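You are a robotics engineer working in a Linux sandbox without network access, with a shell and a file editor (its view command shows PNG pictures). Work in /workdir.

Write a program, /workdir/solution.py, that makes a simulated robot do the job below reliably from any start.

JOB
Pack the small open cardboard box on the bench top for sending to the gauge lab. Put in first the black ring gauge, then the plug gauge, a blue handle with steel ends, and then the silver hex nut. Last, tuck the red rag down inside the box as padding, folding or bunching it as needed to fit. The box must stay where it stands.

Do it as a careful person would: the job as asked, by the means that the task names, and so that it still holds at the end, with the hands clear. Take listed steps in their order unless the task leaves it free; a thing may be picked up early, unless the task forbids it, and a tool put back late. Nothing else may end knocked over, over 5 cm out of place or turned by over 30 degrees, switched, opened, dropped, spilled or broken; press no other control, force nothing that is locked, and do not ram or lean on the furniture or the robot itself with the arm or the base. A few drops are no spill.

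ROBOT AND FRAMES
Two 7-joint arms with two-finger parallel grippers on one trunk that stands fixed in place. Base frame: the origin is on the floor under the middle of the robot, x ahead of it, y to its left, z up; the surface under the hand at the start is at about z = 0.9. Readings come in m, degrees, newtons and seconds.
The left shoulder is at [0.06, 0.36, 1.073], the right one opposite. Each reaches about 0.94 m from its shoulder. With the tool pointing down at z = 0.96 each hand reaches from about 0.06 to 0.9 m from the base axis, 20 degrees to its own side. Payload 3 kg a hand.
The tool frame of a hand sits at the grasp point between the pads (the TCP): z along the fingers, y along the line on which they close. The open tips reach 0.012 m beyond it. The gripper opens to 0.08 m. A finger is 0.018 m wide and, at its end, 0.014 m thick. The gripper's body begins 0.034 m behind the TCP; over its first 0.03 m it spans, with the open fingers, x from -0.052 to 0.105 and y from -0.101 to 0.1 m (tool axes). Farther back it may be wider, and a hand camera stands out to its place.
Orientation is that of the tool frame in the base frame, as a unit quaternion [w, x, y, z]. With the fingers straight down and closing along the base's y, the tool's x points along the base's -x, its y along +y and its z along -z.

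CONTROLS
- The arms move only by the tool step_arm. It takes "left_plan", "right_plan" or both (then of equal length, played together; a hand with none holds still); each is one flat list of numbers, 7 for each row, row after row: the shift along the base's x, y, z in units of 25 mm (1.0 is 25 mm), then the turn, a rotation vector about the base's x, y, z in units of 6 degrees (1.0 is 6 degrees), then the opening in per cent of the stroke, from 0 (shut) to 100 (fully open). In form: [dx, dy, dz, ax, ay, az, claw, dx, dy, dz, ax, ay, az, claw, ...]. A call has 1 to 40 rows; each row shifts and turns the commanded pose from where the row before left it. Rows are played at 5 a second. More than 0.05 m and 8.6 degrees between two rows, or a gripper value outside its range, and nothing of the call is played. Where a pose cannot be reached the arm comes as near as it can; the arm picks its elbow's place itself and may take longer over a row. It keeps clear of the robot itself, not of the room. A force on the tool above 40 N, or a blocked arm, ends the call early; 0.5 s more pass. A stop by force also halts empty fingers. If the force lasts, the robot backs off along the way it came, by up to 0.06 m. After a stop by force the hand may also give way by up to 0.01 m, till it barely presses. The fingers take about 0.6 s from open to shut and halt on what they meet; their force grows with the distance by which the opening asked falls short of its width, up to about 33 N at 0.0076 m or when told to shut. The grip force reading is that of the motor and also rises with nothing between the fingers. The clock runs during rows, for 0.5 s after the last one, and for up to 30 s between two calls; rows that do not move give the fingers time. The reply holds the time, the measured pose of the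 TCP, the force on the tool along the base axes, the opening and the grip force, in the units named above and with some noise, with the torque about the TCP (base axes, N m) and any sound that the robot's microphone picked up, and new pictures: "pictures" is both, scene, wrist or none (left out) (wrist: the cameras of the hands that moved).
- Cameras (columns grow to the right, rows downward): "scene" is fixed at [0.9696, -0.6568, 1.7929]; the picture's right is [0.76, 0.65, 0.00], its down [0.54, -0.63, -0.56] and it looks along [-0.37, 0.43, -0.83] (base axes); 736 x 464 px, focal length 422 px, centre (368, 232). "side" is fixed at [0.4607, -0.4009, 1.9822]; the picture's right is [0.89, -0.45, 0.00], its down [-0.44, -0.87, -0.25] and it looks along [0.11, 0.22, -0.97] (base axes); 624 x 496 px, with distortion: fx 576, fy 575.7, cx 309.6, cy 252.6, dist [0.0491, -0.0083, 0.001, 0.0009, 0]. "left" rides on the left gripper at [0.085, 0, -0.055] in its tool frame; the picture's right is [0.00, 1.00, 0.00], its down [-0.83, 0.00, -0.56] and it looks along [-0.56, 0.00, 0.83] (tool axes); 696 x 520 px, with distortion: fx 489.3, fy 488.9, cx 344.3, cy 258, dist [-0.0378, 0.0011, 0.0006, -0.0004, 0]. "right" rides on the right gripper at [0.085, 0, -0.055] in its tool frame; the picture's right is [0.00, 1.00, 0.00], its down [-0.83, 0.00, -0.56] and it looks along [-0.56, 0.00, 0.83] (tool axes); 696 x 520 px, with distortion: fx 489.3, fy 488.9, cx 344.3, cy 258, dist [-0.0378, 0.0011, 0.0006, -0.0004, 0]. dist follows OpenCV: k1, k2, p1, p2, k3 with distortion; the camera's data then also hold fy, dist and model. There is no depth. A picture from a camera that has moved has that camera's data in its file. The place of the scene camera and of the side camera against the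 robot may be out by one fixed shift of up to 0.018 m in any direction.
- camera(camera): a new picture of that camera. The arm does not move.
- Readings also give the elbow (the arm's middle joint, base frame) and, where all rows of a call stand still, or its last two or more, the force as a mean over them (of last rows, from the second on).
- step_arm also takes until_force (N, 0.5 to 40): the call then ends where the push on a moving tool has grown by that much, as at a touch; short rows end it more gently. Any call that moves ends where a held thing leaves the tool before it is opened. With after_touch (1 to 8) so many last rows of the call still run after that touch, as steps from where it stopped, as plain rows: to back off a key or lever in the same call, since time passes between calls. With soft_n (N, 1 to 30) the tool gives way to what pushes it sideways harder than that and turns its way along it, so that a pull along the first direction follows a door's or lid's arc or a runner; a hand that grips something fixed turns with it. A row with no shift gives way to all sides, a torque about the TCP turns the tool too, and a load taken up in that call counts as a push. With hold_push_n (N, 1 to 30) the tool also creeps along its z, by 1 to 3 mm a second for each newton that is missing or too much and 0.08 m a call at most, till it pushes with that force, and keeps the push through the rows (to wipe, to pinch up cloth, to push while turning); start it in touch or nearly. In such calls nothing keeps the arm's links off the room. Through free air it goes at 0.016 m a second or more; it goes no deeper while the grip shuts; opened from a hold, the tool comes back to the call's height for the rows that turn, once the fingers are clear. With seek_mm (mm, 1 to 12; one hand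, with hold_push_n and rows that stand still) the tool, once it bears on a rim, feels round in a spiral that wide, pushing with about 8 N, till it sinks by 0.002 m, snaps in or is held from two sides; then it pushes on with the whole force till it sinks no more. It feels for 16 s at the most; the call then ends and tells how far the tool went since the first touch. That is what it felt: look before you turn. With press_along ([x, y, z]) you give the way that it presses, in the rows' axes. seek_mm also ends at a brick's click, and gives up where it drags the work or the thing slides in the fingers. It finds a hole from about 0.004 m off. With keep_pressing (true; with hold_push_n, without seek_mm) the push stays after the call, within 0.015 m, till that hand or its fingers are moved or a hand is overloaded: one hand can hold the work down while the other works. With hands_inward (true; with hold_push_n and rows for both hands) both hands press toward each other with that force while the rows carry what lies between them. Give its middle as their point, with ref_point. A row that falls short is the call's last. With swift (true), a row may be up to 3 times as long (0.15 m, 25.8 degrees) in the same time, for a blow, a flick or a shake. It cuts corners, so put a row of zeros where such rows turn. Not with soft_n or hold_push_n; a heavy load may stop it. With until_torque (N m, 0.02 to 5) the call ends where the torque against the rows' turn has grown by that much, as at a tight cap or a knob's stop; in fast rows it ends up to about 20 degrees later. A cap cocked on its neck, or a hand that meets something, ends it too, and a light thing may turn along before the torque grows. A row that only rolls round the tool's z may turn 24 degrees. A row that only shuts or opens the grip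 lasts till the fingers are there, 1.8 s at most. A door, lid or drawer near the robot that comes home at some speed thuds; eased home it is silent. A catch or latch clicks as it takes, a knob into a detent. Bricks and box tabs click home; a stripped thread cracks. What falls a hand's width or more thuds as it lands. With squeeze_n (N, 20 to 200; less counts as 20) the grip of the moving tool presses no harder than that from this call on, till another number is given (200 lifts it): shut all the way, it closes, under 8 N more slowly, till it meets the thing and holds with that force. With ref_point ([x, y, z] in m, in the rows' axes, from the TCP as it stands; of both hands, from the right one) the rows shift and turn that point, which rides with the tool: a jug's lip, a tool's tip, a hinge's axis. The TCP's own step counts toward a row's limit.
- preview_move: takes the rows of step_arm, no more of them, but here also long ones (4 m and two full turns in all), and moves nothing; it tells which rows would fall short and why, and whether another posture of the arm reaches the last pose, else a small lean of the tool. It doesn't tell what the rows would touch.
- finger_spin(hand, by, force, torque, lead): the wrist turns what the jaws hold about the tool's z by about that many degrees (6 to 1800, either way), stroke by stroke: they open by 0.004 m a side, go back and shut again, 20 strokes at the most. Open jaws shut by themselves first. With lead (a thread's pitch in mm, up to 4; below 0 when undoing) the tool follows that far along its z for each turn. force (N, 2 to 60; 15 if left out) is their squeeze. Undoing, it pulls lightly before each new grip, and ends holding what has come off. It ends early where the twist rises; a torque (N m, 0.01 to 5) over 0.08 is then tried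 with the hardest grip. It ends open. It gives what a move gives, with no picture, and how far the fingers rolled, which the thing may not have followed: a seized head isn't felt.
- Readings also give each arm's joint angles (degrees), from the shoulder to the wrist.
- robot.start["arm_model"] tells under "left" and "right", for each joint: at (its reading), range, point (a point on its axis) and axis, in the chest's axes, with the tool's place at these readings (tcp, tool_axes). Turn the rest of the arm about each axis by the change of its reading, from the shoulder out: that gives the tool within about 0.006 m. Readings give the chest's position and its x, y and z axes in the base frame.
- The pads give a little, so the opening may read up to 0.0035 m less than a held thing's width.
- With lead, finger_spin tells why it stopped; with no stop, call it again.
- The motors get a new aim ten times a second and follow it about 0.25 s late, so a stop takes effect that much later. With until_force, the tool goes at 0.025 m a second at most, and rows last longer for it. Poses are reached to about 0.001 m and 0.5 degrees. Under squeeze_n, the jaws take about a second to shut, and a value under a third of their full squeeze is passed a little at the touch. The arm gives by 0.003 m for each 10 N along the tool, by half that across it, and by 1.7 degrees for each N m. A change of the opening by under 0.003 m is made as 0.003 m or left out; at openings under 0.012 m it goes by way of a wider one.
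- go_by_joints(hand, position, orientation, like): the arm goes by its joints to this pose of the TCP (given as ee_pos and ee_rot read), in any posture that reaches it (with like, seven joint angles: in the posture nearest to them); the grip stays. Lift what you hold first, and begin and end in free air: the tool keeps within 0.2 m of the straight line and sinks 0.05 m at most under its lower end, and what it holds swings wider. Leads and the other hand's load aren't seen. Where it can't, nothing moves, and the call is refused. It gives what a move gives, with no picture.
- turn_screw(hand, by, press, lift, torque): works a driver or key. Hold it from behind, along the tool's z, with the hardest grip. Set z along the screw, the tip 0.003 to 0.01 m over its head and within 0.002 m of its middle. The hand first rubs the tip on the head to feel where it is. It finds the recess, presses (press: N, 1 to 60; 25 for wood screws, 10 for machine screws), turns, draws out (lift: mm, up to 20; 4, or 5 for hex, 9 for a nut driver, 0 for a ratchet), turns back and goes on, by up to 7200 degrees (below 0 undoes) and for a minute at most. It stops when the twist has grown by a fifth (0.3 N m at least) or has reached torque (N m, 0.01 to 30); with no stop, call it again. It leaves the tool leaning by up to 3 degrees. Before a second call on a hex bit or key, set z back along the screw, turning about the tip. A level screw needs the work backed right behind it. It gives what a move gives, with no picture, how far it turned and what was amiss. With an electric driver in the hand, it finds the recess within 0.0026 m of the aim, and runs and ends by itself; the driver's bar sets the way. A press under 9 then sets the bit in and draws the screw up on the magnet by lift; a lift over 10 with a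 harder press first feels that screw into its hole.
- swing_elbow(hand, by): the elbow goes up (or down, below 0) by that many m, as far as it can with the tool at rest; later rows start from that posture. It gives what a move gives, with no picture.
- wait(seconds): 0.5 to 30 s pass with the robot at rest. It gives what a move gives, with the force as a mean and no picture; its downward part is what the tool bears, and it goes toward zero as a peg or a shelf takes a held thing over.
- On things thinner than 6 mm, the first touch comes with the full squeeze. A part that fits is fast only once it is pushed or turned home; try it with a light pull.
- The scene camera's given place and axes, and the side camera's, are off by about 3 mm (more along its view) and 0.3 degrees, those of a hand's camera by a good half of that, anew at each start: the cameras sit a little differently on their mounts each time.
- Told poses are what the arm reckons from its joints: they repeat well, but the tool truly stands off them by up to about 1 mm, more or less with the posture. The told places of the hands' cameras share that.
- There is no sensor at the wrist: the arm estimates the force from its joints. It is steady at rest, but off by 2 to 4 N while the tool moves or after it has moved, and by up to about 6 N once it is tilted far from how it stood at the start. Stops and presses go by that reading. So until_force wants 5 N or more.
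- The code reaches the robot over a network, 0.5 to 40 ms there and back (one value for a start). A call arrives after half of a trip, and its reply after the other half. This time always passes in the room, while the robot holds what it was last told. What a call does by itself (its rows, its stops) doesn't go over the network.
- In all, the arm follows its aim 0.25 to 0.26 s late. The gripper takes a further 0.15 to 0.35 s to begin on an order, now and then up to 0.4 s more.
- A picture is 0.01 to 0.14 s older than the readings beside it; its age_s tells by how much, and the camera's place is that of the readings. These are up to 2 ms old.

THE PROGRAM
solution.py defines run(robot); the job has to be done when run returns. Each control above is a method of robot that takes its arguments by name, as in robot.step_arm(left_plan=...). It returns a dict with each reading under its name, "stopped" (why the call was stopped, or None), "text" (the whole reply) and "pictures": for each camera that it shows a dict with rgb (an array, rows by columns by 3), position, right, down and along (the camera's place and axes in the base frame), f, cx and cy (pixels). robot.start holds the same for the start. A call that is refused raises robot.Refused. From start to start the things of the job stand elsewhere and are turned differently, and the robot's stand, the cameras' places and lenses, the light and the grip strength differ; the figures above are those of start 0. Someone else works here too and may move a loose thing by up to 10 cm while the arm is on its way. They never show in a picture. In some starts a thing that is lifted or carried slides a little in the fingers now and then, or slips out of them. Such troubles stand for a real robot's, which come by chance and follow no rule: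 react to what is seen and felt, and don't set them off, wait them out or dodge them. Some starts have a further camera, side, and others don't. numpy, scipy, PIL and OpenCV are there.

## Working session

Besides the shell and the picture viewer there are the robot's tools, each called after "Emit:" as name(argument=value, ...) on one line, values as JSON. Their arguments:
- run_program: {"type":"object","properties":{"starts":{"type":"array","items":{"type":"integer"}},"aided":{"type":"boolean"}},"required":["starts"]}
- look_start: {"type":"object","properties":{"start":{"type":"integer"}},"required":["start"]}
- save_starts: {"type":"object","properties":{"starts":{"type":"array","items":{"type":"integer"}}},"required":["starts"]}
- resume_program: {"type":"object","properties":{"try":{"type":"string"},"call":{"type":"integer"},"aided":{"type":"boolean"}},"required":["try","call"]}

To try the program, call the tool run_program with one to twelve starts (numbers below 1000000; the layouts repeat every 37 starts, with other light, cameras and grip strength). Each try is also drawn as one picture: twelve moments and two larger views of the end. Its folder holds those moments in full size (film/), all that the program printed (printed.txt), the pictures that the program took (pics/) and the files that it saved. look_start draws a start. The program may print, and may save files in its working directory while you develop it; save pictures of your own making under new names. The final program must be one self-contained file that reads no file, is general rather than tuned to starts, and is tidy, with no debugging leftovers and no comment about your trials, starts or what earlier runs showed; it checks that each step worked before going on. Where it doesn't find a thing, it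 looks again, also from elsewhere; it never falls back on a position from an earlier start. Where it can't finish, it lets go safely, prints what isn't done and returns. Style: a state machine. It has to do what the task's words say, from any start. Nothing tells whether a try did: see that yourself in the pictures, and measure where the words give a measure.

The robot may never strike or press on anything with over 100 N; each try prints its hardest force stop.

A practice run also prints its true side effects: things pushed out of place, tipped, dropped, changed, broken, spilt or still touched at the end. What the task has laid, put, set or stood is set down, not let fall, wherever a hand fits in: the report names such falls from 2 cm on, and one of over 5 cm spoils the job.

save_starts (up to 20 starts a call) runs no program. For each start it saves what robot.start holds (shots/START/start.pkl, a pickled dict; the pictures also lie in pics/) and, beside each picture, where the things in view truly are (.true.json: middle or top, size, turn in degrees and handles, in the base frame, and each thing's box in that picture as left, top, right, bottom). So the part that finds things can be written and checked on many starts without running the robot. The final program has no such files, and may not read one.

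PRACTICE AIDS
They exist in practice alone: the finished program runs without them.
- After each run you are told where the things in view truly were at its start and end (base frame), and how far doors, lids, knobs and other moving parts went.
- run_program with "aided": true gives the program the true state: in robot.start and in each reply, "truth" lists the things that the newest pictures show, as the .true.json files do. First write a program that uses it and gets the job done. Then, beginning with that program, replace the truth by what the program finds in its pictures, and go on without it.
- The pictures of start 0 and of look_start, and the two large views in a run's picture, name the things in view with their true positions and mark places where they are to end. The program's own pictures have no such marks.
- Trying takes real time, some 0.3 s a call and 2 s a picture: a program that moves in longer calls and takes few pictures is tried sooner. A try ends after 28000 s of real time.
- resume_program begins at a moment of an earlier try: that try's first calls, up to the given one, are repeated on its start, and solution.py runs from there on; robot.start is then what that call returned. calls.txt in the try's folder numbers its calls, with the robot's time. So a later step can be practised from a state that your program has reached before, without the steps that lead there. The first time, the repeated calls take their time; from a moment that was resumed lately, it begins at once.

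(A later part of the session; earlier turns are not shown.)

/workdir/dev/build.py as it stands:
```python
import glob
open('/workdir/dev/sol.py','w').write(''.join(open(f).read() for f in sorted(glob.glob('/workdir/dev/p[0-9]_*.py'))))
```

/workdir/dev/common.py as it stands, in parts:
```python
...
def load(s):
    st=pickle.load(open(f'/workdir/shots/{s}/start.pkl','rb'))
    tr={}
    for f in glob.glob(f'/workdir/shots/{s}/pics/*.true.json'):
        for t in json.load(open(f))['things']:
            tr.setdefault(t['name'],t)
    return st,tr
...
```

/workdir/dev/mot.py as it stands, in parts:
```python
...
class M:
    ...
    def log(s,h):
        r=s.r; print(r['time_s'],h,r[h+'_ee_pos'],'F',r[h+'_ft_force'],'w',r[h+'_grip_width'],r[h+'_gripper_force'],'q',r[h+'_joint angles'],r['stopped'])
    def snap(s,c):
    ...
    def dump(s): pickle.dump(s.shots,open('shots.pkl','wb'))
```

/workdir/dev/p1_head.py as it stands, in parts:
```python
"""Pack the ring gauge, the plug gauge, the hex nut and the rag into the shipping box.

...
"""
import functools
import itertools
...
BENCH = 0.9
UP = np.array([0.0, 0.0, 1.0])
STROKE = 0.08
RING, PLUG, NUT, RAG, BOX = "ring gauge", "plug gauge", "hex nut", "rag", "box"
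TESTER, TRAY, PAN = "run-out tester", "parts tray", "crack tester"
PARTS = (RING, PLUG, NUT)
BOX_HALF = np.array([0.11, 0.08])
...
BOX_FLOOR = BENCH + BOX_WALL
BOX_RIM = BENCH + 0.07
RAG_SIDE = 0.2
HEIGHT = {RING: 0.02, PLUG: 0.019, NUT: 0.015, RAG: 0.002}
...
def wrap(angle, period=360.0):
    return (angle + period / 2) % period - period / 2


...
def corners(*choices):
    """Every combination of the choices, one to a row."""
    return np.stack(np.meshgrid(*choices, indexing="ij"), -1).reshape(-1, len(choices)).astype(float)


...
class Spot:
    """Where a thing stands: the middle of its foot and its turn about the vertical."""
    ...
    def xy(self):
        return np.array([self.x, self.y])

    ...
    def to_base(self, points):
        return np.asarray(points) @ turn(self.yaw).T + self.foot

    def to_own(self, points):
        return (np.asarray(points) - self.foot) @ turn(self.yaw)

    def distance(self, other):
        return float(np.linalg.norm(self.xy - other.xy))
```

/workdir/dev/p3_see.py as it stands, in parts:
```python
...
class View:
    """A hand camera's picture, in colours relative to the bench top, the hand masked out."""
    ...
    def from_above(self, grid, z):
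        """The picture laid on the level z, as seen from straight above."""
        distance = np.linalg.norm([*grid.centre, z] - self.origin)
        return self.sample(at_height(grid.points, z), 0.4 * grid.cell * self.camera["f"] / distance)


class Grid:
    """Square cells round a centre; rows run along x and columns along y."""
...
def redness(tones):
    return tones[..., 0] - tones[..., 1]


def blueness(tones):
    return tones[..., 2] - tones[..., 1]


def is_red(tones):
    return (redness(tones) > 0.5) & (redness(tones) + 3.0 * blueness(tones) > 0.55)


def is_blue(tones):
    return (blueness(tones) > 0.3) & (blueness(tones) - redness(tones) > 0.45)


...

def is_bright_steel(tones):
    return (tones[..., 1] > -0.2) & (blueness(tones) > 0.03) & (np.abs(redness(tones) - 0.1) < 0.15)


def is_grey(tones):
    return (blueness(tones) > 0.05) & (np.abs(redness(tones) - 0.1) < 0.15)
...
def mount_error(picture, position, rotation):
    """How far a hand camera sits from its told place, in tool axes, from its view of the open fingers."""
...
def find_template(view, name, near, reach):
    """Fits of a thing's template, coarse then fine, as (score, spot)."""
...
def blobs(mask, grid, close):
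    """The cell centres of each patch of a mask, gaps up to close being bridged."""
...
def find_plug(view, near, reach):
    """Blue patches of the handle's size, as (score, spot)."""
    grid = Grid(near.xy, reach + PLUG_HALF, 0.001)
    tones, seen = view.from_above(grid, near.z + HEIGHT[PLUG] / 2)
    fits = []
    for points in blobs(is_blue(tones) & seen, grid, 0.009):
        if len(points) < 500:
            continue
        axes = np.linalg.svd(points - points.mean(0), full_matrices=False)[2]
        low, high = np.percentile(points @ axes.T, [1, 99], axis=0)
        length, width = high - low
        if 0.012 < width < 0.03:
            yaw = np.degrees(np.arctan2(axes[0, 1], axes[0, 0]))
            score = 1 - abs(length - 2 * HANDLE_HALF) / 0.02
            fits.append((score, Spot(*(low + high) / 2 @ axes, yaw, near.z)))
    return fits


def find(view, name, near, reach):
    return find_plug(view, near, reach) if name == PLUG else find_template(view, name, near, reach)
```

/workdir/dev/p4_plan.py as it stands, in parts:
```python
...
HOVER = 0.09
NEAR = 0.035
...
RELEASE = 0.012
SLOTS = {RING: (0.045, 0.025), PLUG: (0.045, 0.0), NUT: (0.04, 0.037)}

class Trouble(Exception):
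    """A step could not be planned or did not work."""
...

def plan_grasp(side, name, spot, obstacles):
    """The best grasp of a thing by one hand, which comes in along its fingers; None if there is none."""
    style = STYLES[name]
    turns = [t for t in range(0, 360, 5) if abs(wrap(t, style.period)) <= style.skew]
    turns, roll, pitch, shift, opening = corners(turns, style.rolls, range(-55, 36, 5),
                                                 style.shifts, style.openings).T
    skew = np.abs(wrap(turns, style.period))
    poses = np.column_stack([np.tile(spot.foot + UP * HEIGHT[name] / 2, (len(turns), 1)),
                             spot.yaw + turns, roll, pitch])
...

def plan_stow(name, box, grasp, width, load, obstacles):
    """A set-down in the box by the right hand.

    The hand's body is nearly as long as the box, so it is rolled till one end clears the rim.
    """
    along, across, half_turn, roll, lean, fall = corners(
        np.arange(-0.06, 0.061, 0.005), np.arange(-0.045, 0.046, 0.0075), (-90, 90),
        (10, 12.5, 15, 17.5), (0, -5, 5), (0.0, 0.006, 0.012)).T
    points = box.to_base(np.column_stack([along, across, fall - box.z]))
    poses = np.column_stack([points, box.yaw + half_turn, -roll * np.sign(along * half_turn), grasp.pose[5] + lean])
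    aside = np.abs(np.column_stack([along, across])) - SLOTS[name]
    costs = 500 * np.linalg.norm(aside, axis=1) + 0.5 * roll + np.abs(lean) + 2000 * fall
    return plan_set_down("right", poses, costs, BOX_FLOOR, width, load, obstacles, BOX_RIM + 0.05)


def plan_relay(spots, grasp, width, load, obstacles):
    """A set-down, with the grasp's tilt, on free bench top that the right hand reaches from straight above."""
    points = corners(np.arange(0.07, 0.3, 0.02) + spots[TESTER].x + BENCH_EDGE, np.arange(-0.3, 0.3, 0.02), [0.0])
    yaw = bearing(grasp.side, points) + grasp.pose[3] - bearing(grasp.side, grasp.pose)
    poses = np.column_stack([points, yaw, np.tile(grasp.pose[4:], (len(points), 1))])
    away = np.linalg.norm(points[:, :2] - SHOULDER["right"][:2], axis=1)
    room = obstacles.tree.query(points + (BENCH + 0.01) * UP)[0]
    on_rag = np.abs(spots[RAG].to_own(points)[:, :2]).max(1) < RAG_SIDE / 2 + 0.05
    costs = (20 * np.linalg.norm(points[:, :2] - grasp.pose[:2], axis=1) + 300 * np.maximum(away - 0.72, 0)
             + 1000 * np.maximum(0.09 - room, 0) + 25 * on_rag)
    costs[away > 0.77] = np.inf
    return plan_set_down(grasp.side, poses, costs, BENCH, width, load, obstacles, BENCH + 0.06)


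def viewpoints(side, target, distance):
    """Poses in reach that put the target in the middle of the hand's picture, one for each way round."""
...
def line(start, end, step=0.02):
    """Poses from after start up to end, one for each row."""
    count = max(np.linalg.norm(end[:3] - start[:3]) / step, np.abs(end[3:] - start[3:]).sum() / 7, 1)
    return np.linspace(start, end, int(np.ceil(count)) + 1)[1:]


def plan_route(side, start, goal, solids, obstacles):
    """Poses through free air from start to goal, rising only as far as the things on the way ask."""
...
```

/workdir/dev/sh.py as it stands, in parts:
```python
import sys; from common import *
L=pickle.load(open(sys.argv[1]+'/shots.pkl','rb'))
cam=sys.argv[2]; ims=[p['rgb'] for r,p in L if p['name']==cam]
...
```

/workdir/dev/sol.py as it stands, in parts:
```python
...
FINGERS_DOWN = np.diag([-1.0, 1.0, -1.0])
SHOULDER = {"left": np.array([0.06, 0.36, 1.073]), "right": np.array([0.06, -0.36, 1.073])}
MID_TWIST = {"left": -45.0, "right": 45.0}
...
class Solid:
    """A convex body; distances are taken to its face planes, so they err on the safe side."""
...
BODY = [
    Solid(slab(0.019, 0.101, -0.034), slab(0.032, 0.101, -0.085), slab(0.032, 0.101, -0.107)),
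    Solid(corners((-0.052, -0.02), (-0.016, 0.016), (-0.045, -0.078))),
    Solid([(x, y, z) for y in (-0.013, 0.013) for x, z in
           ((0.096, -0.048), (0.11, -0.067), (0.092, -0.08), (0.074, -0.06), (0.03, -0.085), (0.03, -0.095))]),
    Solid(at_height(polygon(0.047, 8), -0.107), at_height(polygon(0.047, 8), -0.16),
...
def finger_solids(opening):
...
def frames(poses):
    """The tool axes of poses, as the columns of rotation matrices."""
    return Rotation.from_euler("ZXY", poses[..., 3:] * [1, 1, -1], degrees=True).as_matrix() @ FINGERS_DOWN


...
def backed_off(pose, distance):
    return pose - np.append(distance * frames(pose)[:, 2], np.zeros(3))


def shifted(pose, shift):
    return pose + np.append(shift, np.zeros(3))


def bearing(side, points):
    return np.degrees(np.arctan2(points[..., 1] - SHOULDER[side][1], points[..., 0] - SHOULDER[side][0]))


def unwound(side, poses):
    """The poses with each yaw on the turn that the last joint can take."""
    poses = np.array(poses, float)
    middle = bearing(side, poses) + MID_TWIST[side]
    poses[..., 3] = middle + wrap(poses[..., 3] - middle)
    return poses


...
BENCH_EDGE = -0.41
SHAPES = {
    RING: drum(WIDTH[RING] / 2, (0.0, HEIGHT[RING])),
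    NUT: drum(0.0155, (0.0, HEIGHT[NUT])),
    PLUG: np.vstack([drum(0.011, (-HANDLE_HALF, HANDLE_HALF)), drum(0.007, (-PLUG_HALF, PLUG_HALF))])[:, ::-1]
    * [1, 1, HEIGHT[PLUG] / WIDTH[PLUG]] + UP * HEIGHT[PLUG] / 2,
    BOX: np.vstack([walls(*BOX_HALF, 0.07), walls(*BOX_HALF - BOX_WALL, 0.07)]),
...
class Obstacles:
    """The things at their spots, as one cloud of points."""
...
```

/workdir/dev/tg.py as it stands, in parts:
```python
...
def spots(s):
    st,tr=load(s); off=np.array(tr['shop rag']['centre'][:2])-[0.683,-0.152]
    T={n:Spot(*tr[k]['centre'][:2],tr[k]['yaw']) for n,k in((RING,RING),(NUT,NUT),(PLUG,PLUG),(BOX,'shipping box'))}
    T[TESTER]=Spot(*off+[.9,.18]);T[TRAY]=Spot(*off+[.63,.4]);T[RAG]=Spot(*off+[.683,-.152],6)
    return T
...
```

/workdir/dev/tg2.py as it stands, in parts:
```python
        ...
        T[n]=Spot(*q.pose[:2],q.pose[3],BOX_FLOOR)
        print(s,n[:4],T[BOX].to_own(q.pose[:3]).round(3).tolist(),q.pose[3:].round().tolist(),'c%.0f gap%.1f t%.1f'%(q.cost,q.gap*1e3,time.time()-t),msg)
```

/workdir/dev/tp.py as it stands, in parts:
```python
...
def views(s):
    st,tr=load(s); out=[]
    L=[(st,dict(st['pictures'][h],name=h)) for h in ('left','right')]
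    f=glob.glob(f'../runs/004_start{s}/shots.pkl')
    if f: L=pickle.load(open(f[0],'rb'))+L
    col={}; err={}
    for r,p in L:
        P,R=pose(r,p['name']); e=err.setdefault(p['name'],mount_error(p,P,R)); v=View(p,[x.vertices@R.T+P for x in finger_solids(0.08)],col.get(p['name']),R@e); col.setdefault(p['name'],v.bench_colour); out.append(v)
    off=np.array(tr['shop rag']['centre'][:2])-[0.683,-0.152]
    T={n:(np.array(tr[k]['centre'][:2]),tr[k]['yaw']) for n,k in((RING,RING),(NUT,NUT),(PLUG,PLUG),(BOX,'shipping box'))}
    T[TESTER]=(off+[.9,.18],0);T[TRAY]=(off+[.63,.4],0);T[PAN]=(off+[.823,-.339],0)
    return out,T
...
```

```bash
cd /workdir; python - <<'EOF'
p='/workdir/dev/p4_plan.py'; s=open(p).read()
s=s.replace("SLOTS = {RING: (0.045, 0.025), PLUG: (0.045, 0.0), NUT: (0.04, 0.037)}","SLOTS = {RING: (0.045, 0.025), PLUG: (0.045, 0.0), NUT: (0.04, -0.037)}")
s=s.replace('''    along, across, half_turn, roll, lean, fall = corners(
        np.arange(-0.06, 0.061, 0.005), np.arange(-0.045, 0.046, 0.0075), (-90, 90),
        (10, 12.5, 15, 17.5), (0, -5, 5), (0.0, 0.006, 0.012)).T
''','''    along, across, half_turn, roll, lean, fall = corners(
        np.arange(-0.06, 0.061, 0.005), np.arange(-0.045, 0.046, 0.0075), (-90, 90),
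        (10, 12.5, 15, 17.5), (0, -5, 5), (0.0, 0.006, 0.012)).T
''')
s=s.replace("aside = np.abs(np.column_stack([along, across])) - SLOTS[name]","aside = np.column_stack([np.abs(along), across]) - SLOTS[name]")
open(p,'w').write(s)

p='/workdir/dev/p3_see.py'; s=open(p).read()
s=s.replace('''def is_bright_steel(tones):
    return (tones[..., 1] > -0.2) & (blueness(tones) > 0.03) & (np.abs(redness(tones) - 0.1) < 0.15)


''','')
s=s.replace('''    tones, seen = view.from_above(grid, near.z + HEIGHT[PLUG] / 2)
    fits = []
    for points in blobs(is_blue(tones) & seen, grid, 0.009):
        if len(points) < 500:
            continue
''','''    levels = [view.from_above(grid, near.z + share * HEIGHT[PLUG]) for share in (0.3, 0.7)]
    fits = []
    for points in blobs(np.all([is_blue(tones) & seen for tones, seen in levels], axis=0), grid, 0.009):
        if len(points) < 500:
            continue
''')
s=s.replace("if 0.012 < width < 0.03:","if 0.01 < width < 0.032:")
s=s.replace('''def find(view, name, near, reach):
    return find_plug(view, near, reach) if name == PLUG else find_template(view, name, near, reach)
''','''def find_rag(view, near, reach):
    """Red patches that are wholly in view, as (score, spot); the yaw is that of the longer side."""
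    grid = Grid(near.xy, reach + RAG_SIDE, 0.003)
    tones, seen = view.from_above(grid, near.z)
    unseen = cKDTree(np.vstack([grid.points[~seen], [9.0, 9.0]]))
    fits = []
    for points in blobs(is_red(tones) & seen, grid, 0.012):
        if len(points) * grid.cell ** 2 > 0.003:
            _, (width, length), yaw = cv2.minAreaRect(points.astype(np.float32))
            cut = (unseen.query(points, distance_upper_bound=0.01)[0] < 0.005).sum() * grid.cell
            fits.append((1 - cut / 0.2, Spot(*points.mean(0), yaw + 90 * (length > width), near.z)))
    return fits


LEAST_SCORE = {RING: 0.3, PLUG: 0.5, NUT: 0.36, RAG: 0.6, BOX: 0.42, TRAY: 0.31, TESTER: 0.33}


def find(view, name, near, reach):
    """The good fits of a thing within about reach of a spot, as (score, spot)."""
    if name == PLUG:
        fits = find_plug(view, near, reach)
    elif name == RAG:
        fits = find_rag(view, near, reach)
    else:
        fits = find_template(view, name, near, reach)
    return [(score, spot) for score, spot in fits if score > LEAST_SCORE[name]]
''')
open(p,'w').write(s)
EOF
cat > dev/p5_arm.py <<'EOF'
# ---------------------------------------------------------------- driving an arm

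TOUCH = 7.0


class Arm:
    """One arm with its gripper, its camera and what it holds."""

    def __init__(self, robot, side):
        self.robot, self.side = robot, side
        self.reading = robot.start
        self.opening = STROKE
        self.load = None
        self.mount_errors = []
        self.bench_colour = None

    @property
    def pose(self):
        w, x, y, z = self.reading[f"{self.side}_ee_rot"]
        frame = Rotation.from_quat([x, y, z, w]).as_matrix() @ FINGERS_DOWN
        angles = Rotation.from_matrix(frame).as_euler("ZXY", degrees=True) * [1, 1, -1]
        return unwound(self.side, [*self.reading[f"{self.side}_ee_pos"], *angles])

    @property
    def width(self):
        return self.reading[f"{self.side}_grip_width"]

    @property
    def solids(self):
        fingers = finger_solids(round(max(self.width, self.opening), 3))
        return BODY + fingers + ([self.load] if self.load else [])

    def step(self, motion, **options):
        """Plays rows of motion at the present opening; tells whether they ran without a stop."""
        rows = np.column_stack([motion, np.full(len(motion), min(100 * self.opening / STROKE, 100))])
        try:
            self.reading = self.robot.step_arm(**{f"{self.side}_plan": rows.ravel().tolist()}, **options)
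        except self.robot.Refused as refusal:
            raise Trouble(f"a move was refused ({refusal})") from refusal
        return not self.reading["stopped"]

    def follow(self, path, **options):
        """Runs through poses; tells whether it got to the last one without a stop."""
        for first in range(0, len(path), 40):
            poses = np.vstack([self.pose, path[first:first + 40]])
            turns = Rotation.from_matrix(frames(poses))
            motion = np.column_stack([np.diff(poses[:, :3], axis=0) / 0.025,
                                      (turns[1:] * turns[:-1].inv()).as_rotvec(degrees=True) / 6])
            if not self.step(motion, **options):
                return False
        return np.linalg.norm(self.pose[:3] - path[-1][:3]) < 0.008

    def travel(self, goal, obstacles):
        if not self.follow(plan_route(self.side, self.pose, goal, self.solids, obstacles)):
            raise Trouble(f"the {self.side} hand was stopped on its way")

    def creep(self, goal):
        """Goes slowly in a straight line and stops at a touch; tells whether it got there."""
        return self.follow(line(self.pose, goal, 0.005), until_force=TOUCH)

    def grip(self, opening):
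        """Drives the fingers to an opening and gives the width at which they come to rest."""
        self.opening = opening
        self.step(np.zeros((3, 6)))
        return self.width

    def look(self):
        """A new view from the hand's camera."""
        picture = self.robot.camera(camera=self.side)["pictures"][self.side]
        position, frame = self.pose[:3], frames(self.pose)
        if self.width > STROKE - 0.0005 and len(self.mount_errors) < 3:
            self.mount_errors.append(mount_error(picture, position, frame))
        shift = frame @ np.median(self.mount_errors or [np.zeros(3)], axis=0)
        hidden = [solid.vertices @ frame.T + position for solid in self.solids[len(BODY):]]
        view = View(picture, hidden, self.bench_colour, shift)
        self.bench_colour = view.bench_colour
        return view


EOF
cat > dev/p6_job.py <<'EOF'
# ---------------------------------------------------------------- the job

ORDER = (RING, PLUG, NUT, RAG)
FIXED = (TESTER, TRAY)
PARKED = {"left": (0.45, 0.45, 1.22, 0, 0, 0), "right": (0.45, -0.45, 1.22, 0, 0, 0)}
SURVEY = [("right", (0.58, -0.12, 1.2, 0, 0, -15)), ("right", (0.68, -0.08, 1.2, 0, 0, 0)),
          ("right", (0.58, -0.46, 1.25, 0, 0, -20)),
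          ("left", (0.58, 0.2, 1.2, 0, 0, -15)), ("left", (0.68, 0.1, 1.2, 0, 0, 0))]
SURVEY_AGAIN = [("left", (0.72, 0.2, 1.2, -60, 0, -10)), ("left", (0.66, 0.1, 1.2, -170, 0, -20)),
                ("right", (0.7, -0.15, 1.2, 60, 0, -10)), ("right", (0.7, -0.3, 1.2, 180, 0, -20)),
                ("right", (0.68, -0.5, 1.2, -60, 0, -10)), ("right", (0.66, -0.55, 1.2, 160, 0, -20))]
MOST_TROUBLES = 8
MOST_STEPS = 150


class State(enum.Enum):
    SURVEY = enum.auto()
    NEXT = enum.auto()
    SEARCH = enum.auto()
    APPROACH = enum.auto()
    GRASP = enum.auto()
    CARRY = enum.auto()
    CHECK = enum.auto()
    RECOVER = enum.auto()
    FINISH = enum.auto()
    DONE = enum.auto()


class Packer:
    """The state machine: each state is a method that gives the next state."""

    def __init__(self, robot):
        self.arms = {side: Arm(robot, side) for side in SHOULDER}
        self.arm = self.arms["right"]
        self.spots = {}
        self.to_pack = list(ORDER)
        self.plan = None
        self.held_width = 0.0
        self.troubles = []

    def run(self):
        state = State.SURVEY
        for steps in itertools.count():
            if state is State.DONE:
                return
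            if state is not State.FINISH and (steps > MOST_STEPS or len(self.troubles) > MOST_TROUBLES):
                state = State.FINISH
            try:
                state = getattr(self, state.name.lower())()
            except Trouble as trouble:
                print(f"{self.thing}: {trouble}")
                self.troubles.append(trouble)
                state = State.RECOVER

    # ------------------------------------------------------------ helpers

    @property
    def thing(self):
        return self.to_pack[0]

    @property
    def obstacles(self):
        return Obstacles({name: spot for name, spot in self.spots.items()
                          if not (name == self.thing and self.arm.load)})

    def use(self, side):
        """Makes an arm the working one, with the other one parked."""
        other = self.arms["left" if side == "right" else "right"]
        if np.linalg.norm(other.pose[:3] - PARKED[other.side][:3]) > 0.02:
            other.travel(unwound(other.side, PARKED[other.side]), self.obstacles)
        self.arm = self.arms[side]

    def look_from(self, side, pose):
        self.use(side)
        self.arm.travel(unwound(side, pose), self.obstacles)
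        return self.arm.look()

    def in_box(self, spot):
        return BOX in self.spots and bool(np.all(np.abs(self.spots[BOX].to_own(spot.foot)[:2]) < BOX_HALF))

    def is_plausible(self, name, spot):
        if name == TESTER:
            return spot.x + BENCH_EDGE > 0.3
        if name in PARTS:
            on_tray = TRAY in self.spots and np.all(np.abs(self.spots[TRAY].to_own(spot.foot)[:2]) < (0.1, 0.125))
            on_tester = TESTER in self.spots and spot.x > self.spots[TESTER].x - 0.05 \
                and abs(spot.y - self.spots[TESTER].y) < 0.12
            return not (on_tray or on_tester)
        return True

    def note(self, name, fits):
        """Takes the best plausible fit as the thing's spot; tells whether there was one."""
        fits = [fit for fit in fits if self.is_plausible(name, fit[1])]
        if not fits:
            return False
        spot = max(fits, key=lambda fit: fit[0])[1]
        if name == BOX:
            easy = bearing("right", spot.xy) + MID_TWIST["right"] - 90
            old = self.spots[BOX].yaw if BOX in self.spots else easy
            spot = replace(spot, yaw=old + wrap(spot.yaw - old, 180))
        self.spots[name] = spot
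        return True

    def see(self, view, name, reach):
        """Looks for a thing near its last spot."""
        return self.note(name, find(view, name, self.spots[name], reach))

    def look_at(self, name, reach, distance, sides):
        """Looks for a thing near its last spot from one viewpoint after another; gives the view that shows it."""
        for side in sides:
            for pose in viewpoints(side, self.spots[name].foot, distance)[:3]:
                view = self.look_from(side, pose)
                if self.see(view, name, reach):
                    return view
        raise Trouble(f"the {name} is not where it was")

    def sweep(self, names):
        """Looks over the whole bench for things, and again from elsewhere for those still missing."""
        fits = {name: [] for name in names}
        for number, (side, pose) in enumerate(SURVEY + SURVEY_AGAIN, 1):
            view = self.look_from(side, pose)
            for name in names:
                fits[name] += find(view, name, Spot(0.75, pose[1]), 0.3)
            found = [self.note(name, fits[name]) for name in names]
            if number >= len(SURVEY) and all(found):
                return
        raise Trouble("not seen: " + ", ".join(name for name, seen in zip(names, found) if not seen))

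    def best_grasp(self, sides):
        obstacles = self.obstacles
        plans = [plan_grasp(side, self.thing, self.spots[self.thing], obstacles) for side in sides]
        plans = [plan for plan in plans if plan]
        if not plans:
            raise Trouble("no hand can take it where it lies")
        return min(plans, key=lambda plan: plan.cost + 20 * (plan.side == "left"))

    def is_holding(self):
        return self.arm.load is not None and self.arm.width > 0.6 * HEIGHT[self.thing]

    # ------------------------------------------------------------ states

    def survey(self):
        self.sweep((*FIXED, BOX, *ORDER))
        self.look_at(BOX, 0.03, 0.36, ["right"])
        return State.APPROACH

    def next(self):
        self.to_pack.pop(0)
        self.troubles.clear()
        return State.APPROACH if len(self.to_pack) > 1 else State.FINISH

    def search(self):
        """Finds the thing anew: in the box, near its last spot, or anywhere on the bench."""
        spot = self.spots[self.thing]
        side = "right" if spot.y < 0.1 else "left"
        for pose in viewpoints(side, spot.foot, 0.32)[:2]:
            if self.see(self.look_from(side, pose), self.thing, 0.2):
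                break
        else:
            self.sweep([self.thing])
        return State.CHECK if self.in_box(self.spots[self.thing]) else State.APPROACH

    def approach(self):
        """Brings a hand over the thing and looks at it from there."""
        self.plan = self.best_grasp(SHOULDER)
        self.use(self.plan.side)
        self.arm.opening = self.plan.opening
        self.arm.travel(backed_off(self.plan.pose, HOVER), self.obstacles)
        view = self.arm.look()
        if not (self.see(view, self.thing, 0.02) or self.see(view, self.thing, 0.12)):
            raise Trouble("it is not under the hand")
        return State.GRASP

    def grasp(self):
        """Comes down on the thing, with a last look on the way, shuts the hand and lifts."""
        arm, name = self.arm, self.thing
        self.plan = plan = self.best_grasp([arm.side])
        arm.opening = plan.opening
        if np.abs((backed_off(plan.pose, HOVER) - arm.pose) / [0.012, 0.012, 0.012, 11, 8, 6]).max() > 1:
            return State.APPROACH
        arm.follow(line(arm.pose, backed_off(plan.pose, HOVER)))
        if not arm.creep(backed_off(plan.pose, NEAR)):
            raise Trouble("the hand met something above it")
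        planned = self.spots[name]
        if not self.see(arm.look(), name, 0.012):
            print("not seen near")
        elif self.spots[name].distance(planned) > 0.006:
            raise Trouble("it has moved")
        if not arm.creep(plan.pose) and np.linalg.norm(arm.pose[:3] - plan.pose[:3]) > 0.004:
            raise Trouble("the fingers met something beside it")
        self.held_width = arm.grip(0.0)
        held = Spot(*plan.pose[:2], plan.pose[3], planned.z) if name != PLUG else replace(planned, yaw=plan.pose[3])
        arm.load = Solid((held.to_base(SHAPES[name]) - plan.pose[:3]) @ frames(plan.pose))
        if not self.is_holding():
            raise Trouble("the fingers shut on nothing")
        arm.follow(line(arm.pose, backed_off(plan.pose, NEAR), 0.01))
        return State.CARRY

    def carry(self):
        """Sets the held part down in the box or, if the grasp does not suit that, nearer to it."""
        arm, name, grasp = self.arm, self.thing, self.plan
        if not self.is_holding():
            raise Trouble("it slipped out of the fingers")
        stow = arm.side == "right" and grasp.skew <= 15 and -16 < grasp.pose[5] < 6
        if stow:
            plan = plan_stow(name, self.spots[BOX], grasp, arm.width, arm.load, self.obstacles)
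        else:
            plan = plan_relay(self.spots, grasp, arm.width, arm.load, self.obstacles)
        if plan is None:
            raise Trouble("there is no room to set it down")
        above = np.r_[plan.pose[:2], plan.pose[2] + (BOX_RIM - BOX_FLOOR + 0.022 if stow else 0.025), plan.pose[3:]]
        arm.travel(above, self.obstacles)
        if stow:
            print("box again", self.see(arm.look(), BOX, 0.012))
        if not self.is_holding():
            raise Trouble("it slipped out of the fingers")
        arm.creep(shifted(plan.pose, -0.003 * UP))
        print("set down at", (arm.pose - plan.pose).round(4))
        if arm.pose[2] > plan.pose[2] + 0.015:
            arm.follow(line(arm.pose, above, 0.01))
            raise Trouble("it met something on its way down")
        arm.follow([shifted(arm.pose, 0.001 * UP)])
        arm.grip(plan.opening)
        middle = frames(plan.pose) @ arm.load.vertices.mean(0) + plan.pose[:3]
        self.spots[name] = Spot(*middle[:2], plan.pose[3], BOX_FLOOR if stow else BENCH)
        arm.load = None
        arm.follow(line(arm.pose, shifted(above, 0.01 * UP), 0.01))
        return State.CHECK if stow else State.APPROACH

    def check(self):
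        """Looks into the box for the part."""
        for pose in viewpoints("right", self.spots[BOX].foot, 0.3):
            view = self.look_from("right", pose)
            self.see(view, BOX, 0.02)
            if self.note(self.thing, find(view, self.thing, replace(self.spots[BOX], z=BOX_FLOOR), 0.13)):
                return State.NEXT if self.in_box(self.spots[self.thing]) else State.SEARCH
        raise Trouble("it is not seen in the box")

    def recover(self):
        """Backs the hand out and goes on from what it holds."""
        arm = self.arm
        if len(self.spots) < len(ORDER) + len(FIXED) + 1:
            return State.SURVEY
        if arm.load:
            arm.grip(0.0)
            if self.is_holding():
                return State.CARRY
            self.spots[self.thing] = Spot(*arm.pose[:2])
            arm.load = None
        if arm.pose[2] < BENCH + 0.05:
            arm.follow(line(arm.pose, backed_off(arm.pose, 0.05), 0.01))
        arm.grip(STROKE)
        return State.SEARCH

    def finish(self):
        print("left:", self.to_pack)
        return State.DONE


def run(robot):
    Packer(robot).run()
EOF
sed -i 's/^import functools/import enum\nimport functools/' dev/p1_head.py
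cat > dev/wrap.py <<'EOF'
"""dev wrapper: logs calls, beliefs vs truth, keeps pictures"""
import pickle, time, numpy as np, sol
TN={'shipping box':sol.BOX,'shop rag':sol.RAG,'run-out tester front roller':sol.TESTER}
class Proxy:
    def __init__(s,robot):
        s.robot=robot; s.start=robot.start; s.Refused=robot.Refused; s.r=robot.start; s.shots=[]; s.truth={}; s.n=0; s.take(robot.start)
    def take(s,r):
        for t in r.get('truth') or []: s.truth[TN.get(t['name'],t['name'])]=t
    def step_arm(s,**k):
        s.n+=1; s.r=r=s.robot.step_arm(**k); h='left' if 'left_plan' in k else 'right'
        print('   ',s.n,'%.1f'%r['time_s'],h[0],len(k[h+'_plan'])//7,{a:b for a,b in k.items() if 'plan' not in a} or '',r[h+'_ee_pos'],'F',r[h+'_ft_force'],'w',r[h+'_grip_width'],'q',[round(x) for x in r[h+'_joint angles']],(r['stopped'] or '')[:90])
        return r
    def wait(s,**k):
        s.n+=1; s.r=s.robot.wait(**k); return s.r
    def camera(s,camera):
        s.n+=1; r=s.robot.camera(camera=camera); s.take(r)
        s.shots.append(({k:v for k,v in s.r.items() if k not in('pictures','text')},dict(r['pictures'][camera],name=camera,truth=dict(s.truth))))
        print('   ',s.n,'pic',len(s.shots)-1); return r
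def run(robot,patch=None):
    px=Proxy(robot); P=sol.Packer
    def logged(name,f):
        def g(self):
            print(name.upper(),self.to_pack[:1],'cpu %.0f'%time.process_time()); return f(self)
        return g
    for st in sol.State:
        n=st.name.lower()
        if hasattr(P,n): setattr(P,n,logged(n,getattr(P,n)))
    note=P.note; last={}
    def note2(self,name,fits):
        ok=note(self,name,fits)
        if ok and last.get(name)!=self.spots[name]:
            sp=last[name]=self.spots[name]; t=px.truth.get(name)
            e='' if not t else 'err %s %.1f tilt %s'%(((sp.xy-t['centre'][:2])*1e3).round(1),sol.wrap(sp.yaw-t.get('yaw',sp.yaw),{sol.NUT:60,sol.RING:1e-3,sol.TRAY:90}.get(name,180)),t.get('tilt'))
            print('      see',name,'%.2f'%max(f[0] for f in fits),sp.xy.round(3),round(sp.yaw),e)
        elif not ok and name==self.to_pack[0]: print('      miss',name)
        return ok
    P.note=note2
    for fn in('plan_grasp','plan_stow','plan_relay'):
        def mk(f,fn=fn):
            def g(*a):
                p=f(*a)
                if p: print('     ',fn,p.side,p.pose.round(3).tolist(),'op',p.opening,'skew',p.skew,'c%.0f gap%.1f'%(p.cost,p.gap*1e3))
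                return p
            return g
        setattr(sol,fn,mk(getattr(sol,fn)))
    try:
        if patch: patch(px)
        else: sol.run(px)
    finally: pickle.dump(px.shots,open('shots.pkl','wb'))
EOF
cat > solution.py <<'EOF'
import sys; sys.path.insert(0,'/workdir/dev')
from wrap import run
EOF
cd dev; python build.py; python -c "import sol"
```

```text
(no output)
```

Emit:
run_program(starts=[0], aided=true)

```text
start 0: the program ran to its end; ended at 192 s after 80 calls; force stops 0; side effects: none; picture: runs/006_start0/film.png
truly, at the start (base frame, m): ring gauge middle [0.688, 0.177, 0.91], turned -78.0 degrees; shipping box middle [0.67, -0.478, 0.935], turned -122.0 degrees; plug gauge middle [0.841, -0.056, 0.91], turned -93.0 degrees; hex nut middle [0.568, 0.102, 0.907], turned 150.0 degrees; shop rag middle [0.683, -0.152, 0.901], its own corners [[0.57, -0.063, 0.901], [0.592, -0.259, 0.901], [0.789, -0.238, 0.901], [0.767, -0.042, 0.901]], 100% lying open; shaft middle [0.632, 0.316, 0.915], turned -91.0 degrees; shaft middle [0.628, 0.373, 0.915], turned -90.0 degrees; run-out tester front roller middle [0.9, 0.18, 0.97], turned to 0.0 degrees (shut 0.0, open 360.0); parts tray middle [0.63, 0.4, 0.912], turned -90.0 degrees; run-out tester dial plunger middle [0.948, 0.18, 0.993], slid to -0.0 (shut 0.0, open 0.006); run-out tester rear roller middle [0.94, 0.18, 0.97], turned to 0.0 degrees (shut 0.0, open 360.0); run-out tester crank middle [0.901, 0.021, 0.98], turned to 0.0 degrees (shut 0.0, open 360.0); shaft middle [0.629, 0.427, 0.915], turned -90.0 degrees; shaft middle [0.63, 0.483, 0.915], turned -90.0 degrees
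truly, at the end (base frame, m): ring gauge middle [0.716, -0.458, 0.914], turned -114.0 degrees; shipping box middle [0.667, -0.487, 0.935], turned -121.0 degrees; plug gauge middle [0.637, -0.523, 0.914], turned 149.0 degrees; hex nut middle [0.663, -0.435, 0.911], turned 28.0 degrees; shop rag middle [0.683, -0.152, 0.901], its own corners [[0.57, -0.063, 0.901], [0.592, -0.259, 0.901], [0.789, -0.238, 0.901], [0.767, -0.042, 0.901]], 100% lying open; pen middle [0.592, -0.7, 0.905], turned -90.0 degrees; wipes drawer middle [0.696, -0.45, 0.764], slid to -0.0 (shut 0.0, open 0.368); shaft middle [0.629, 0.427, 0.915], turned -90.0 degrees; shaft middle [0.63, 0.483, 0.915], turned -90.0 degrees; shaft middle [0.628, 0.373, 0.915], turned -90.0 degrees; parts tray middle [0.63, 0.4, 0.912], turned -90.0 degrees; shaft middle [0.632, 0.316, 0.915], turned -91.0 degrees
truly, parts that move: run-out tester front roller turns from 0 (shut) to 360 (open) degrees: 0 at the start, 0 to 0 on the way, 0 at the end; run-out tester dial plunger slides from 0 (shut) to 6 (open) mm: -0 at the start, -0 to -0 on the way, -0 at the end; run-out tester rear roller turns from 0 (shut) to 360 (open) degrees: 0 at the start, 0 to 0 on the way, 0 at the end; run-out tester crank turns from 0 (shut) to 360 (open) degrees: 0 at the start, 0 to 0 on the way, 0 at the end; wipes drawer slides from 0 (shut) to 368 (open) mm: -0 at the start, -0 to -0 on the way, -0 at the end
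ee box 0.62 [ 0.667 -0.482] -122 err [-1.4  0.8] -0.6 tilt 0
      see plug gauge 0.81 [ 0.642 -0.523] -30 err [ 5.2 -0.7] 1.4 tilt 0
NEXT ['plug gauge'] cpu 29
APPROACH ['hex nut'] cpu 29
      plan_grasp left [0.567, 0.102, 0.915, -90.0, 0.0, 0.0] op 0.054 skew 0.0 c3 gap10.0
      plan_grasp right [0.567, 0.102, 0.915, 90.0, 0.0, 0.0] op 0.054 skew 0.0 c3 gap10.0
    65 163.9 r 33  [0.5666, 0.1042, 1.0063] F [-0.6, 0.1, 1.7] w 0.0538 q [18, 31, 31, 89, -18, 65, -37] 
    66 pic 18
      see hex nut 0.65 [0.568 0.1  ] 32 err [ 0.  -1.5] 2.0 tilt 0
GRASP ['hex nut'] cpu 30
      plan_grasp right [0.568, 0.1, 0.915, 92.0, 0.0, 0.0] op 0.054 skew 0.0 c3 gap10.0
    67 164.7 r 1  [0.5679, 0.1, 1.0046] F [-0.3, -0.1, 0.9] w 0.0538 q [17, 31, 31, 90, -18, 64, -40] 
    68 167.4 r 11 {'until_force': 7.0} [0.568, 0.0995, 0.9499] F [-0.2, 0.2, 1.6] w 0.0538 q [17, 34, 30, 92, -19, 58, -39] 
    69 pic 19
      see hex nut 0.58 [0.568 0.1  ] 30 err [ 0.5 -2. ] 0.0 tilt 0
    70 169.4 r 7 {'until_force': 7.0} [0.5678, 0.1009, 0.9148] F [-0.8, 0.3, 1.2] w 0.0538 q [18, 37, 29, 94, -21, 54, -37] 
    71 171.2 r 3  [0.5678, 0.1009, 0.9148] F [-0.8, 0.1, 1.1] w 0.03 q [18, 37, 29, 94, -21, 54, -37] 
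    72 172.5 r 4  [0.568, 0.1001, 0.9499] F [-1.0, -0.2, -1.1] w 0.03 q [18, 34, 30, 93, -19, 58, -39] 
CARRY ['hex nut'] cpu 30
      plan_stow right [0.659, -0.437, 0.924, -31.6, 17.5, 0.0] op 0.042 skew 0.0 c15 gap9.4
    73 179.3 r 30  [0.6603, -0.4376, 1.0112] F [-0.3, 0.7, -0.4] w 0.03 q [-16, 11, 6, 116, 21, 49, 8] 
    74 pic 20
box again False
    75 184.4 r 19 {'until_force': 7.0} [0.6604, -0.4368, 0.9241] F [-0.2, 1.5, 1.3] w 0.03 q [-16, 18, 6, 119, 24, 38, 4] stopped in row 19 (right hand): the force on the tool changed by as much as was asked; the
set down at [ 1.000e-03 -1.000e-04 -1.000e-04 -7.730e-02  1.129e-01  1.445e-01]
    76 185.1 r 1  [0.6604, -0.437, 0.9249] F [-0.1, 0.9, 0.9] w 0.03 q [-16, 18, 6, 119, 24, 38, 4] 
    77 186.5 r 3  [0.6606, -0.4371, 0.9261] F [0.4, 1.0, 2.7] w 0.0417 q [-16, 18, 6, 119, 24, 39, 4] 
    78 189.0 r 10  [0.6592, -0.4377, 1.0212] F [0.1, 0.8, 0.1] w 0.042 q [-16, 10, 5, 116, 20, 50, 8] 
CHECK ['hex nut'] cpu 31
    79 191.7 r 11  [0.6747, -0.4836, 1.1146] F [-1.5, 0.2, 0.7] w 0.042 q [-14, 29, 3, 69, -1, 102, 1] 
    80 pic 21
      see box 0.66 [ 0.665 -0.487] -121 err [-2.   0.4] 0.2 tilt 0
      see hex nut 0.74 [ 0.661 -0.436] 28 err [-1.5 -0.6] 0.0 tilt 0
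NEXT ['hex nut'] cpu 31
FINISH ['rag'] cpu 31
left: ['rag']
```

```bash
cd /workdir; head -120 runs/006_start0/printed.txt | cut -c1-200
```

```text
SURVEY ['ring gauge'] cpu 0
    1 4.4 l 19  [0.4506, 0.4509, 1.22] F [0.3, -0.4, -1.2] w 0.0801 q [0, -29, -10, 125, -5, 84, -8] 
    2 7.7 r 14  [0.5794, -0.1198, 1.1995] F [-0.7, -1.5, 0.9] w 0.0801 q [13, 12, 11, 82, 4, 100, 24] 
    3 pic 0
      miss ring gauge
      see plug gauge 0.80 [ 0.84 -0.05] 86 err [-1.1  6.2] -0.9 tilt 0
      see hex nut 0.65 [0.567 0.101] 32 err [-1. -1.] 2.0 tilt 0
      see rag 1.00 [ 0.683 -0.152] 97 err [ 0.2 -0.2] 0.0 tilt None
    4 13.1 r 8  [0.6805, -0.0799, 1.2001] F [-0.3, -0.8, 0.2] w 0.0801 q [17, 25, 10, 65, -4, 90, 26] 
    5 pic 1
      miss ring gauge
      see plug gauge 0.84 [ 0.84  -0.051] 86 err [-1.1  5.3] -0.6 tilt 0
    6 21.7 r 22  [0.5798, -0.4602, 1.2505] F [-0.5, -0.1, 0.4] w 0.0801 q [-7, 10, -3, 76, -3, 113, -11] 
    7 pic 2
      see box 0.79 [ 0.668 -0.477] -122 err [-1.8  0.8] 0.4 tilt 0
      miss ring gauge
    8 27.9 r 9  [0.4502, -0.4496, 1.219] F [-0.6, 0.3, 0.7] w 0.0801 q [-7, -29, -4, 125, -2, 83, -11] 
    9 31.9 l 17  [0.5797, 0.2, 1.2] F [-0.7, 1.6, -0.3] w 0.0801 q [10, 7, 6, 89, 4, 99, 16] 
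    10 pic 3
      see parts tray 0.38 [0.629 0.383] 0 err [ -1.4 -17. ] 0.0 tilt 0
      see ring gauge 0.58 [0.687 0.177] 0 err [-1.5 -0.5] 0.0 tilt 0
      see hex nut 0.86 [0.567 0.102] 30 err [-1.  0.] 0.0 tilt 0
    11 38.7 l 10  [0.6789, 0.0997, 1.1999] F [-0.7, 0.4, -0.3] w 0.0801 q [17, 23, 8, 69, -3, 89, 25] 
    12 pic 4
      see run-out tester 0.52 [0.899 0.18 ] 0 err [-0.8  0.2] 0.0 tilt None
      see ring gauge 0.59 [0.688 0.176] 0 err [ 0.  -0.5] 0.0 tilt 0
    13 48.4 l 23  [0.4506, 0.4511, 1.2213] F [1.5, -0.1, -1.8] w 0.0801 q [0, -29, -10, 125, -5, 84, -9] 
    14 51.7 r 14  [0.667, -0.4766, 1.1732] F [-1.3, -0.8, 1.0] w 0.0801 q [-8, 29, -4, 61, 1, 111, -1] 
    15 pic 5
      see box 0.78 [ 0.668 -0.478] -122 err [-1.8  0.2] 0.4 tilt 0
APPROACH ['ring gauge'] cpu 21
      plan_grasp left [0.688, 0.176, 0.915, -60.0, 0.0, 0.0] op 0.08 skew 0.0 c4 gap9.4
      plan_grasp right [0.685, 0.174, 0.916, 210.0, 0.0, -10.0] op 0.08 skew 0.0 c20 gap9.5
    16 60.1 r 36  [0.6696, 0.1655, 1.0067] F [-0.6, 0.6, 1.2] w 0.0801 q [23, 54, 34, 56, -31, 69, -157] 
    17 pic 6
      see ring gauge 0.55 [0.689 0.178] 0 err [1.  0.5] 0.0 tilt 0
GRASP ['ring gauge'] cpu 21
      plan_grasp right [0.689, 0.178, 0.917, 185.0, 0.0, -15.0] op 0.08 skew 0.0 c21 gap9.5
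APPROACH ['ring gauge'] cpu 21
      plan_grasp left [0.689, 0.178, 0.915, -60.0, 0.0, 0.0] op 0.08 skew 0.0 c4 gap9.4
      plan_grasp right [0.689, 0.178, 0.917, 185.0, 0.0, -15.0] op 0.08 skew 0.0 c21 gap9.5
    18 62.4 r 7  [0.6663, 0.1752, 1.0044] F [0.2, 0.0, 0.6] w 0.0801 q [28, 51, 28, 59, -34, 65, -129] 
    19 pic 7
      see ring gauge 0.52 [0.69  0.177] 0 err [1.5 0. ] 0.0 tilt 0
GRASP ['ring gauge'] cpu 21
      plan_grasp right [0.69, 0.177, 0.917, 185.0, 0.0, -15.0] op 0.08 skew 0.0 c21 gap9.5
    20 63.2 r 1  [0.6665, 0.1752, 1.0032] F [0.0, 0.1, 0.6] w 0.0801 q [28, 51, 28, 59, -34, 65, -129] 
    21 66.0 r 11 {'until_force': 7.0} [0.6801, 0.1767, 0.9508] F [-0.5, 0.7, 0.6] w 0.0801 q [29, 57, 26, 56, -35, 62, -129] 
    22 pic 8
      see ring gauge 0.58 [0.69  0.178] 0 err [1.5 0.5] 0.0 tilt 0
    23 68.2 r 8 {'until_force': 7.0} [0.69, 0.1764, 0.9171] F [0.4, 1.2, 0.9] w 0.0801 q [29, 61, 25, 53, -35, 60, -130] 
    24 69.7 r 3  [0.6899, 0.1764, 0.9171] F [0.8, 1.7, 0.9] w 0.0585 q [29, 61, 25, 53, -35, 60, -130] 
    25 71.0 r 4  [0.6803, 0.1759, 0.9508] F [0.2, 1.1, -3.2] w 0.0585 q [28, 56, 26, 56, -35, 62, -129] 
CARRY ['ring gauge'] cpu 21
      plan_stow right [0.715, -0.459, 0.93, 148.4, -17.5, -15.0] op 0.071 skew 0.0 c15 gap9.5
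    26 78.7 r 34  [0.7154, -0.4606, 1.0179] F [1.2, 1.4, -2.5] w 0.0585 q [-38, 16, 29, 115, 5, 31, -161] 
    27 pic 9
box again False
    28 83.9 r 19 {'until_force': 7.0} [0.7156, -0.4588, 0.9302] F [-1.0, 0.9, 0.1] w 0.0585 q [-35, 25, 26, 117, 0, 20, -159] stopped in row 19 (right hand): the force on the tool changed by as much a
set down at [ 9.000e-04  7.000e-04 -2.000e-04 -6.300e-02  1.007e-01  3.714e-01]
    29 84.6 r 1  [0.7157, -0.4589, 0.9302] F [-0.9, 1.1, -0.1] w 0.0585 q [-35, 25, 26, 117, 0, 20, -159] 
    30 86.1 r 3  [0.716, -0.4589, 0.9319] F [0.2, 1.5, 2.3] w 0.0711 q [-35, 25, 26, 117, 0, 20, -159] 
    31 88.7 r 10  [0.7143, -0.4601, 1.026] F [0.2, 1.9, 0.4] w 0.0714 q [-39, 16, 31, 115, 6, 31, -161] 
CHECK ['ring gauge'] cpu 22
    32 95.0 r 29  [0.6768, -0.4783, 1.1162] F [-0.2, -0.3, 0.4] w 0.0714 q [-14, 29, 4, 69, -1, 102, 1] 
    33 pic 10
      see box 0.71 [ 0.667 -0.483] -121 err [-1.4  0. ] 0.2 tilt 0
      see ring gauge 0.55 [ 0.714 -0.457] 0 err [-1.9  0. ] 0.0 tilt 0
NEXT ['ring gauge'] cpu 23
APPROACH ['plug gauge'] cpu 23
      plan_grasp left [0.84, -0.025, 0.924, -143.579, 7.0, -45.0] op 0.08 skew 50.0 c175 gap8.0
      plan_grasp right [0.838, -0.051, 0.922, 86.421, -7.0, 20.0] op 0.046 skew 0.0 c56 gap10.0
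    34 102.3 r 24  [0.826, -0.0807, 1.0054] F [0.5, -0.6, 1.0] w 0.0465 q [0, 52, 29, 60, -7, 58, -68] 
    35 pic 11
      see plug gauge 0.68 [ 0.841 -0.046] 86 err [ 0.1 10.4] -0.9 tilt 0
GRASP ['plug gauge'] cpu 24
      plan_grasp right [0.841, -0.046, 0.918, 71.052, 0.0, 25.0] op 0.06 skew 15.0 c58 gap10.0
APPROACH ['plug gauge'] cpu 24
      plan_grasp left [0.842, -0.02, 0.924, -143.948, 7.0, -45.0] op 0.08 skew 50.0 c173 gap8.0
      plan_grasp right [0.841, -0.046, 0.918, 71.052, 0.0, 25.0] op 0.06 skew 15.0 c58 gap10.0
    36 105.7 r 6  [0.8292, -0.0816, 0.9994] F [-0.9, 0.2, 0.7] w 0.0605 q [0, 52, 29, 61, -2, 56, -55] 
    37 pic 12
      see plug gauge 0.86 [ 0.84  -0.045] 88 err [-0.8 10.7] 0.8 tilt 0
GRASP ['plug gauge'] cpu 25
      plan_grasp right [0.84, -0.045, 0.918, 72.786, 0.0, 25.0] op 0.06 skew 15.0 c59 gap10.0
    38 106.8 r 1  [0.8293, -0.0816, 0.9992] F [-0.7, 0.7, 0.5] w 0.0605 q [-1, 52, 29, 61, -2, 56, -56] 
    39 109.5 r 11 {'until_force': 7.0} [0.8357, -0.0597, 0.9499] F [-1.1, 0.7, 1.4] w 0.0605 q [3, 59, 28, 56, -3, 55, -56] 
    40 pic 13
      see plug gauge 0.93 [ 0.841 -0.043] 88 err [-0.1 13.1] 0.5 tilt 0
    41 111.7 r 8 {'until_force': 7.0} [0.84, -0.0449, 0.9187] F [-0.6, 0.6, 0.6] w 0.0605 q [5, 64, 27, 51, -4, 54, -56] 
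    42 113.6 r 3  [0.84, -0.0451, 0.9184] F [-0.9, 0.7, 2.9] w 0.021 q [5, 64, 27, 51, -4, 54, -56] 
    43 115.0 r 4  [0.8357, -0.0593, 0.9493] F [-0.6, 0.3, -1.2] w 0.021 q [3, 59, 28, 56, -3, 54, -56] 
CARRY ['plug gauge'] cpu 25
      plan_relay right [0.679, 0.0, 0.918, 80.989, 0.0, 25.0] op 0.033 skew 0.0 c4 gap10.0
    44 118.5 r 15  [0.6799, 0.0003, 0.9434] F [-1.1, 0.3, 0.3] w 0.021 q [-5, 37, 37, 99, -2, 36, -56] 
    45 120.6 r 6 {'until_force': 7.0} [0.6795, 0.0001, 0.9182] F [-0.2, 1.1, 1.3] w 0.021 q [-5, 40, 37, 100, -2, 32, -57] stopped in row 6 (right hand): the force on the tool changed by as much as wa
set down at [ 3.000e-04  1.000e-04  5.000e-04  5.080e-02 -3.328e-01  8.370e-02]
    46 121.3 r 1  [0.6787, 0.0002, 0.9189] F [0.0, 0.5, -0.5] w 0.021 q [-5, 39, 37, 100, -2, 32, -57] 
    47 122.6 r 3  [0.6788, 0.0001, 0.919] F [-0.1, 0.5, 0.2] w 0.0328 q [-5, 39, 37, 100, -2, 32, -57] 
    48 124.0 r 4  [0.6789, 0.0002, 0.9523] F [-0.5, 0.7, 0.9] w 0.0328 q [-6, 36, 38, 99, -1, 36, -56] 
APPROACH ['plug gauge'] cpu 25
      plan_grasp left [0.679, 0.0, 0.915, -99.011, 0.0, 0.0] op 0.046 skew 0.0 c3 gap10.0
      plan_grasp right [0.679, 0.0, 0.915, 80.989, 0.0, 0.0] op 0.046 skew 0.0 c2 gap10.0
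    49 126.3 r 6  [0.6792, -0.0004, 1.0059] F [-0.7, 0.7, -0.2] w 0.0459 q [10, 36, 27, 80, -17, 68, -42] 
    50 pic 14
      see plug gauge 0.62 [ 0.679 -0.005] 80 err [1.2 5.4] -0.9 tilt 0
GRASP ['plug gauge'] cpu 26
      plan_grasp right [0.679, -0.005, 0.915, 80.08, 0.0, 0.0] op 0.046 skew 0.0 c2 gap10.0
    51 127.3 r 1  [0.679, -0.004, 1.0041] F [-1.3, 0.6, 0.3] w 0.0459 q [10, 36, 27, 80, -17, 68, -41] 
    52 130.1 r 11 {'until_force': 7.0} [0.6798, -0.0051, 0.9503] F [-1.2, -0.4, 1.0] w 0.0459 q [10, 39, 26, 84, -18, 62, -40] 
    53 pic 15
      see plug gauge 0.79 [ 0.68  -0.003] 79 err [1.5 7.3] -1.5 tilt 0
    54 132.2 r 8 {'until_force': 7.0} [0.6787, -0.0042, 0.9154] F [-1.0, -0.2, 2.1] w 0.0459 q [11, 42, 25, 85, -19, 58, -40] 
    55 133.8 r 3  [0.6787, -0.0042, 0.9151] F [-1.0, 0.0, 2.1] w 0.021 q [11, 42, 25, 85, -19, 58, -40] 
    56 135.1 r 4  [0.679, -0.0053, 0.9503] F [-0.5, 0.1, -0.4] w 0.021 q [10, 39, 26, 84, -18, 62, -41] 
CARRY ['plug gauge'] cpu 26
      plan_stow right [0.644, -0.522, 0.928, -30.8, -15.0, 0.0] op 0.033 skew 0.0 c26 gap7.8
    57 144.0 r 29  [0.6441, -0.5206, 1.0146] F [0.3, 0.2, 0.2] w 0.0207 q [-9, 16, -3, 106, -15, 64, 27] 
    58 pic 16
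box again False
```

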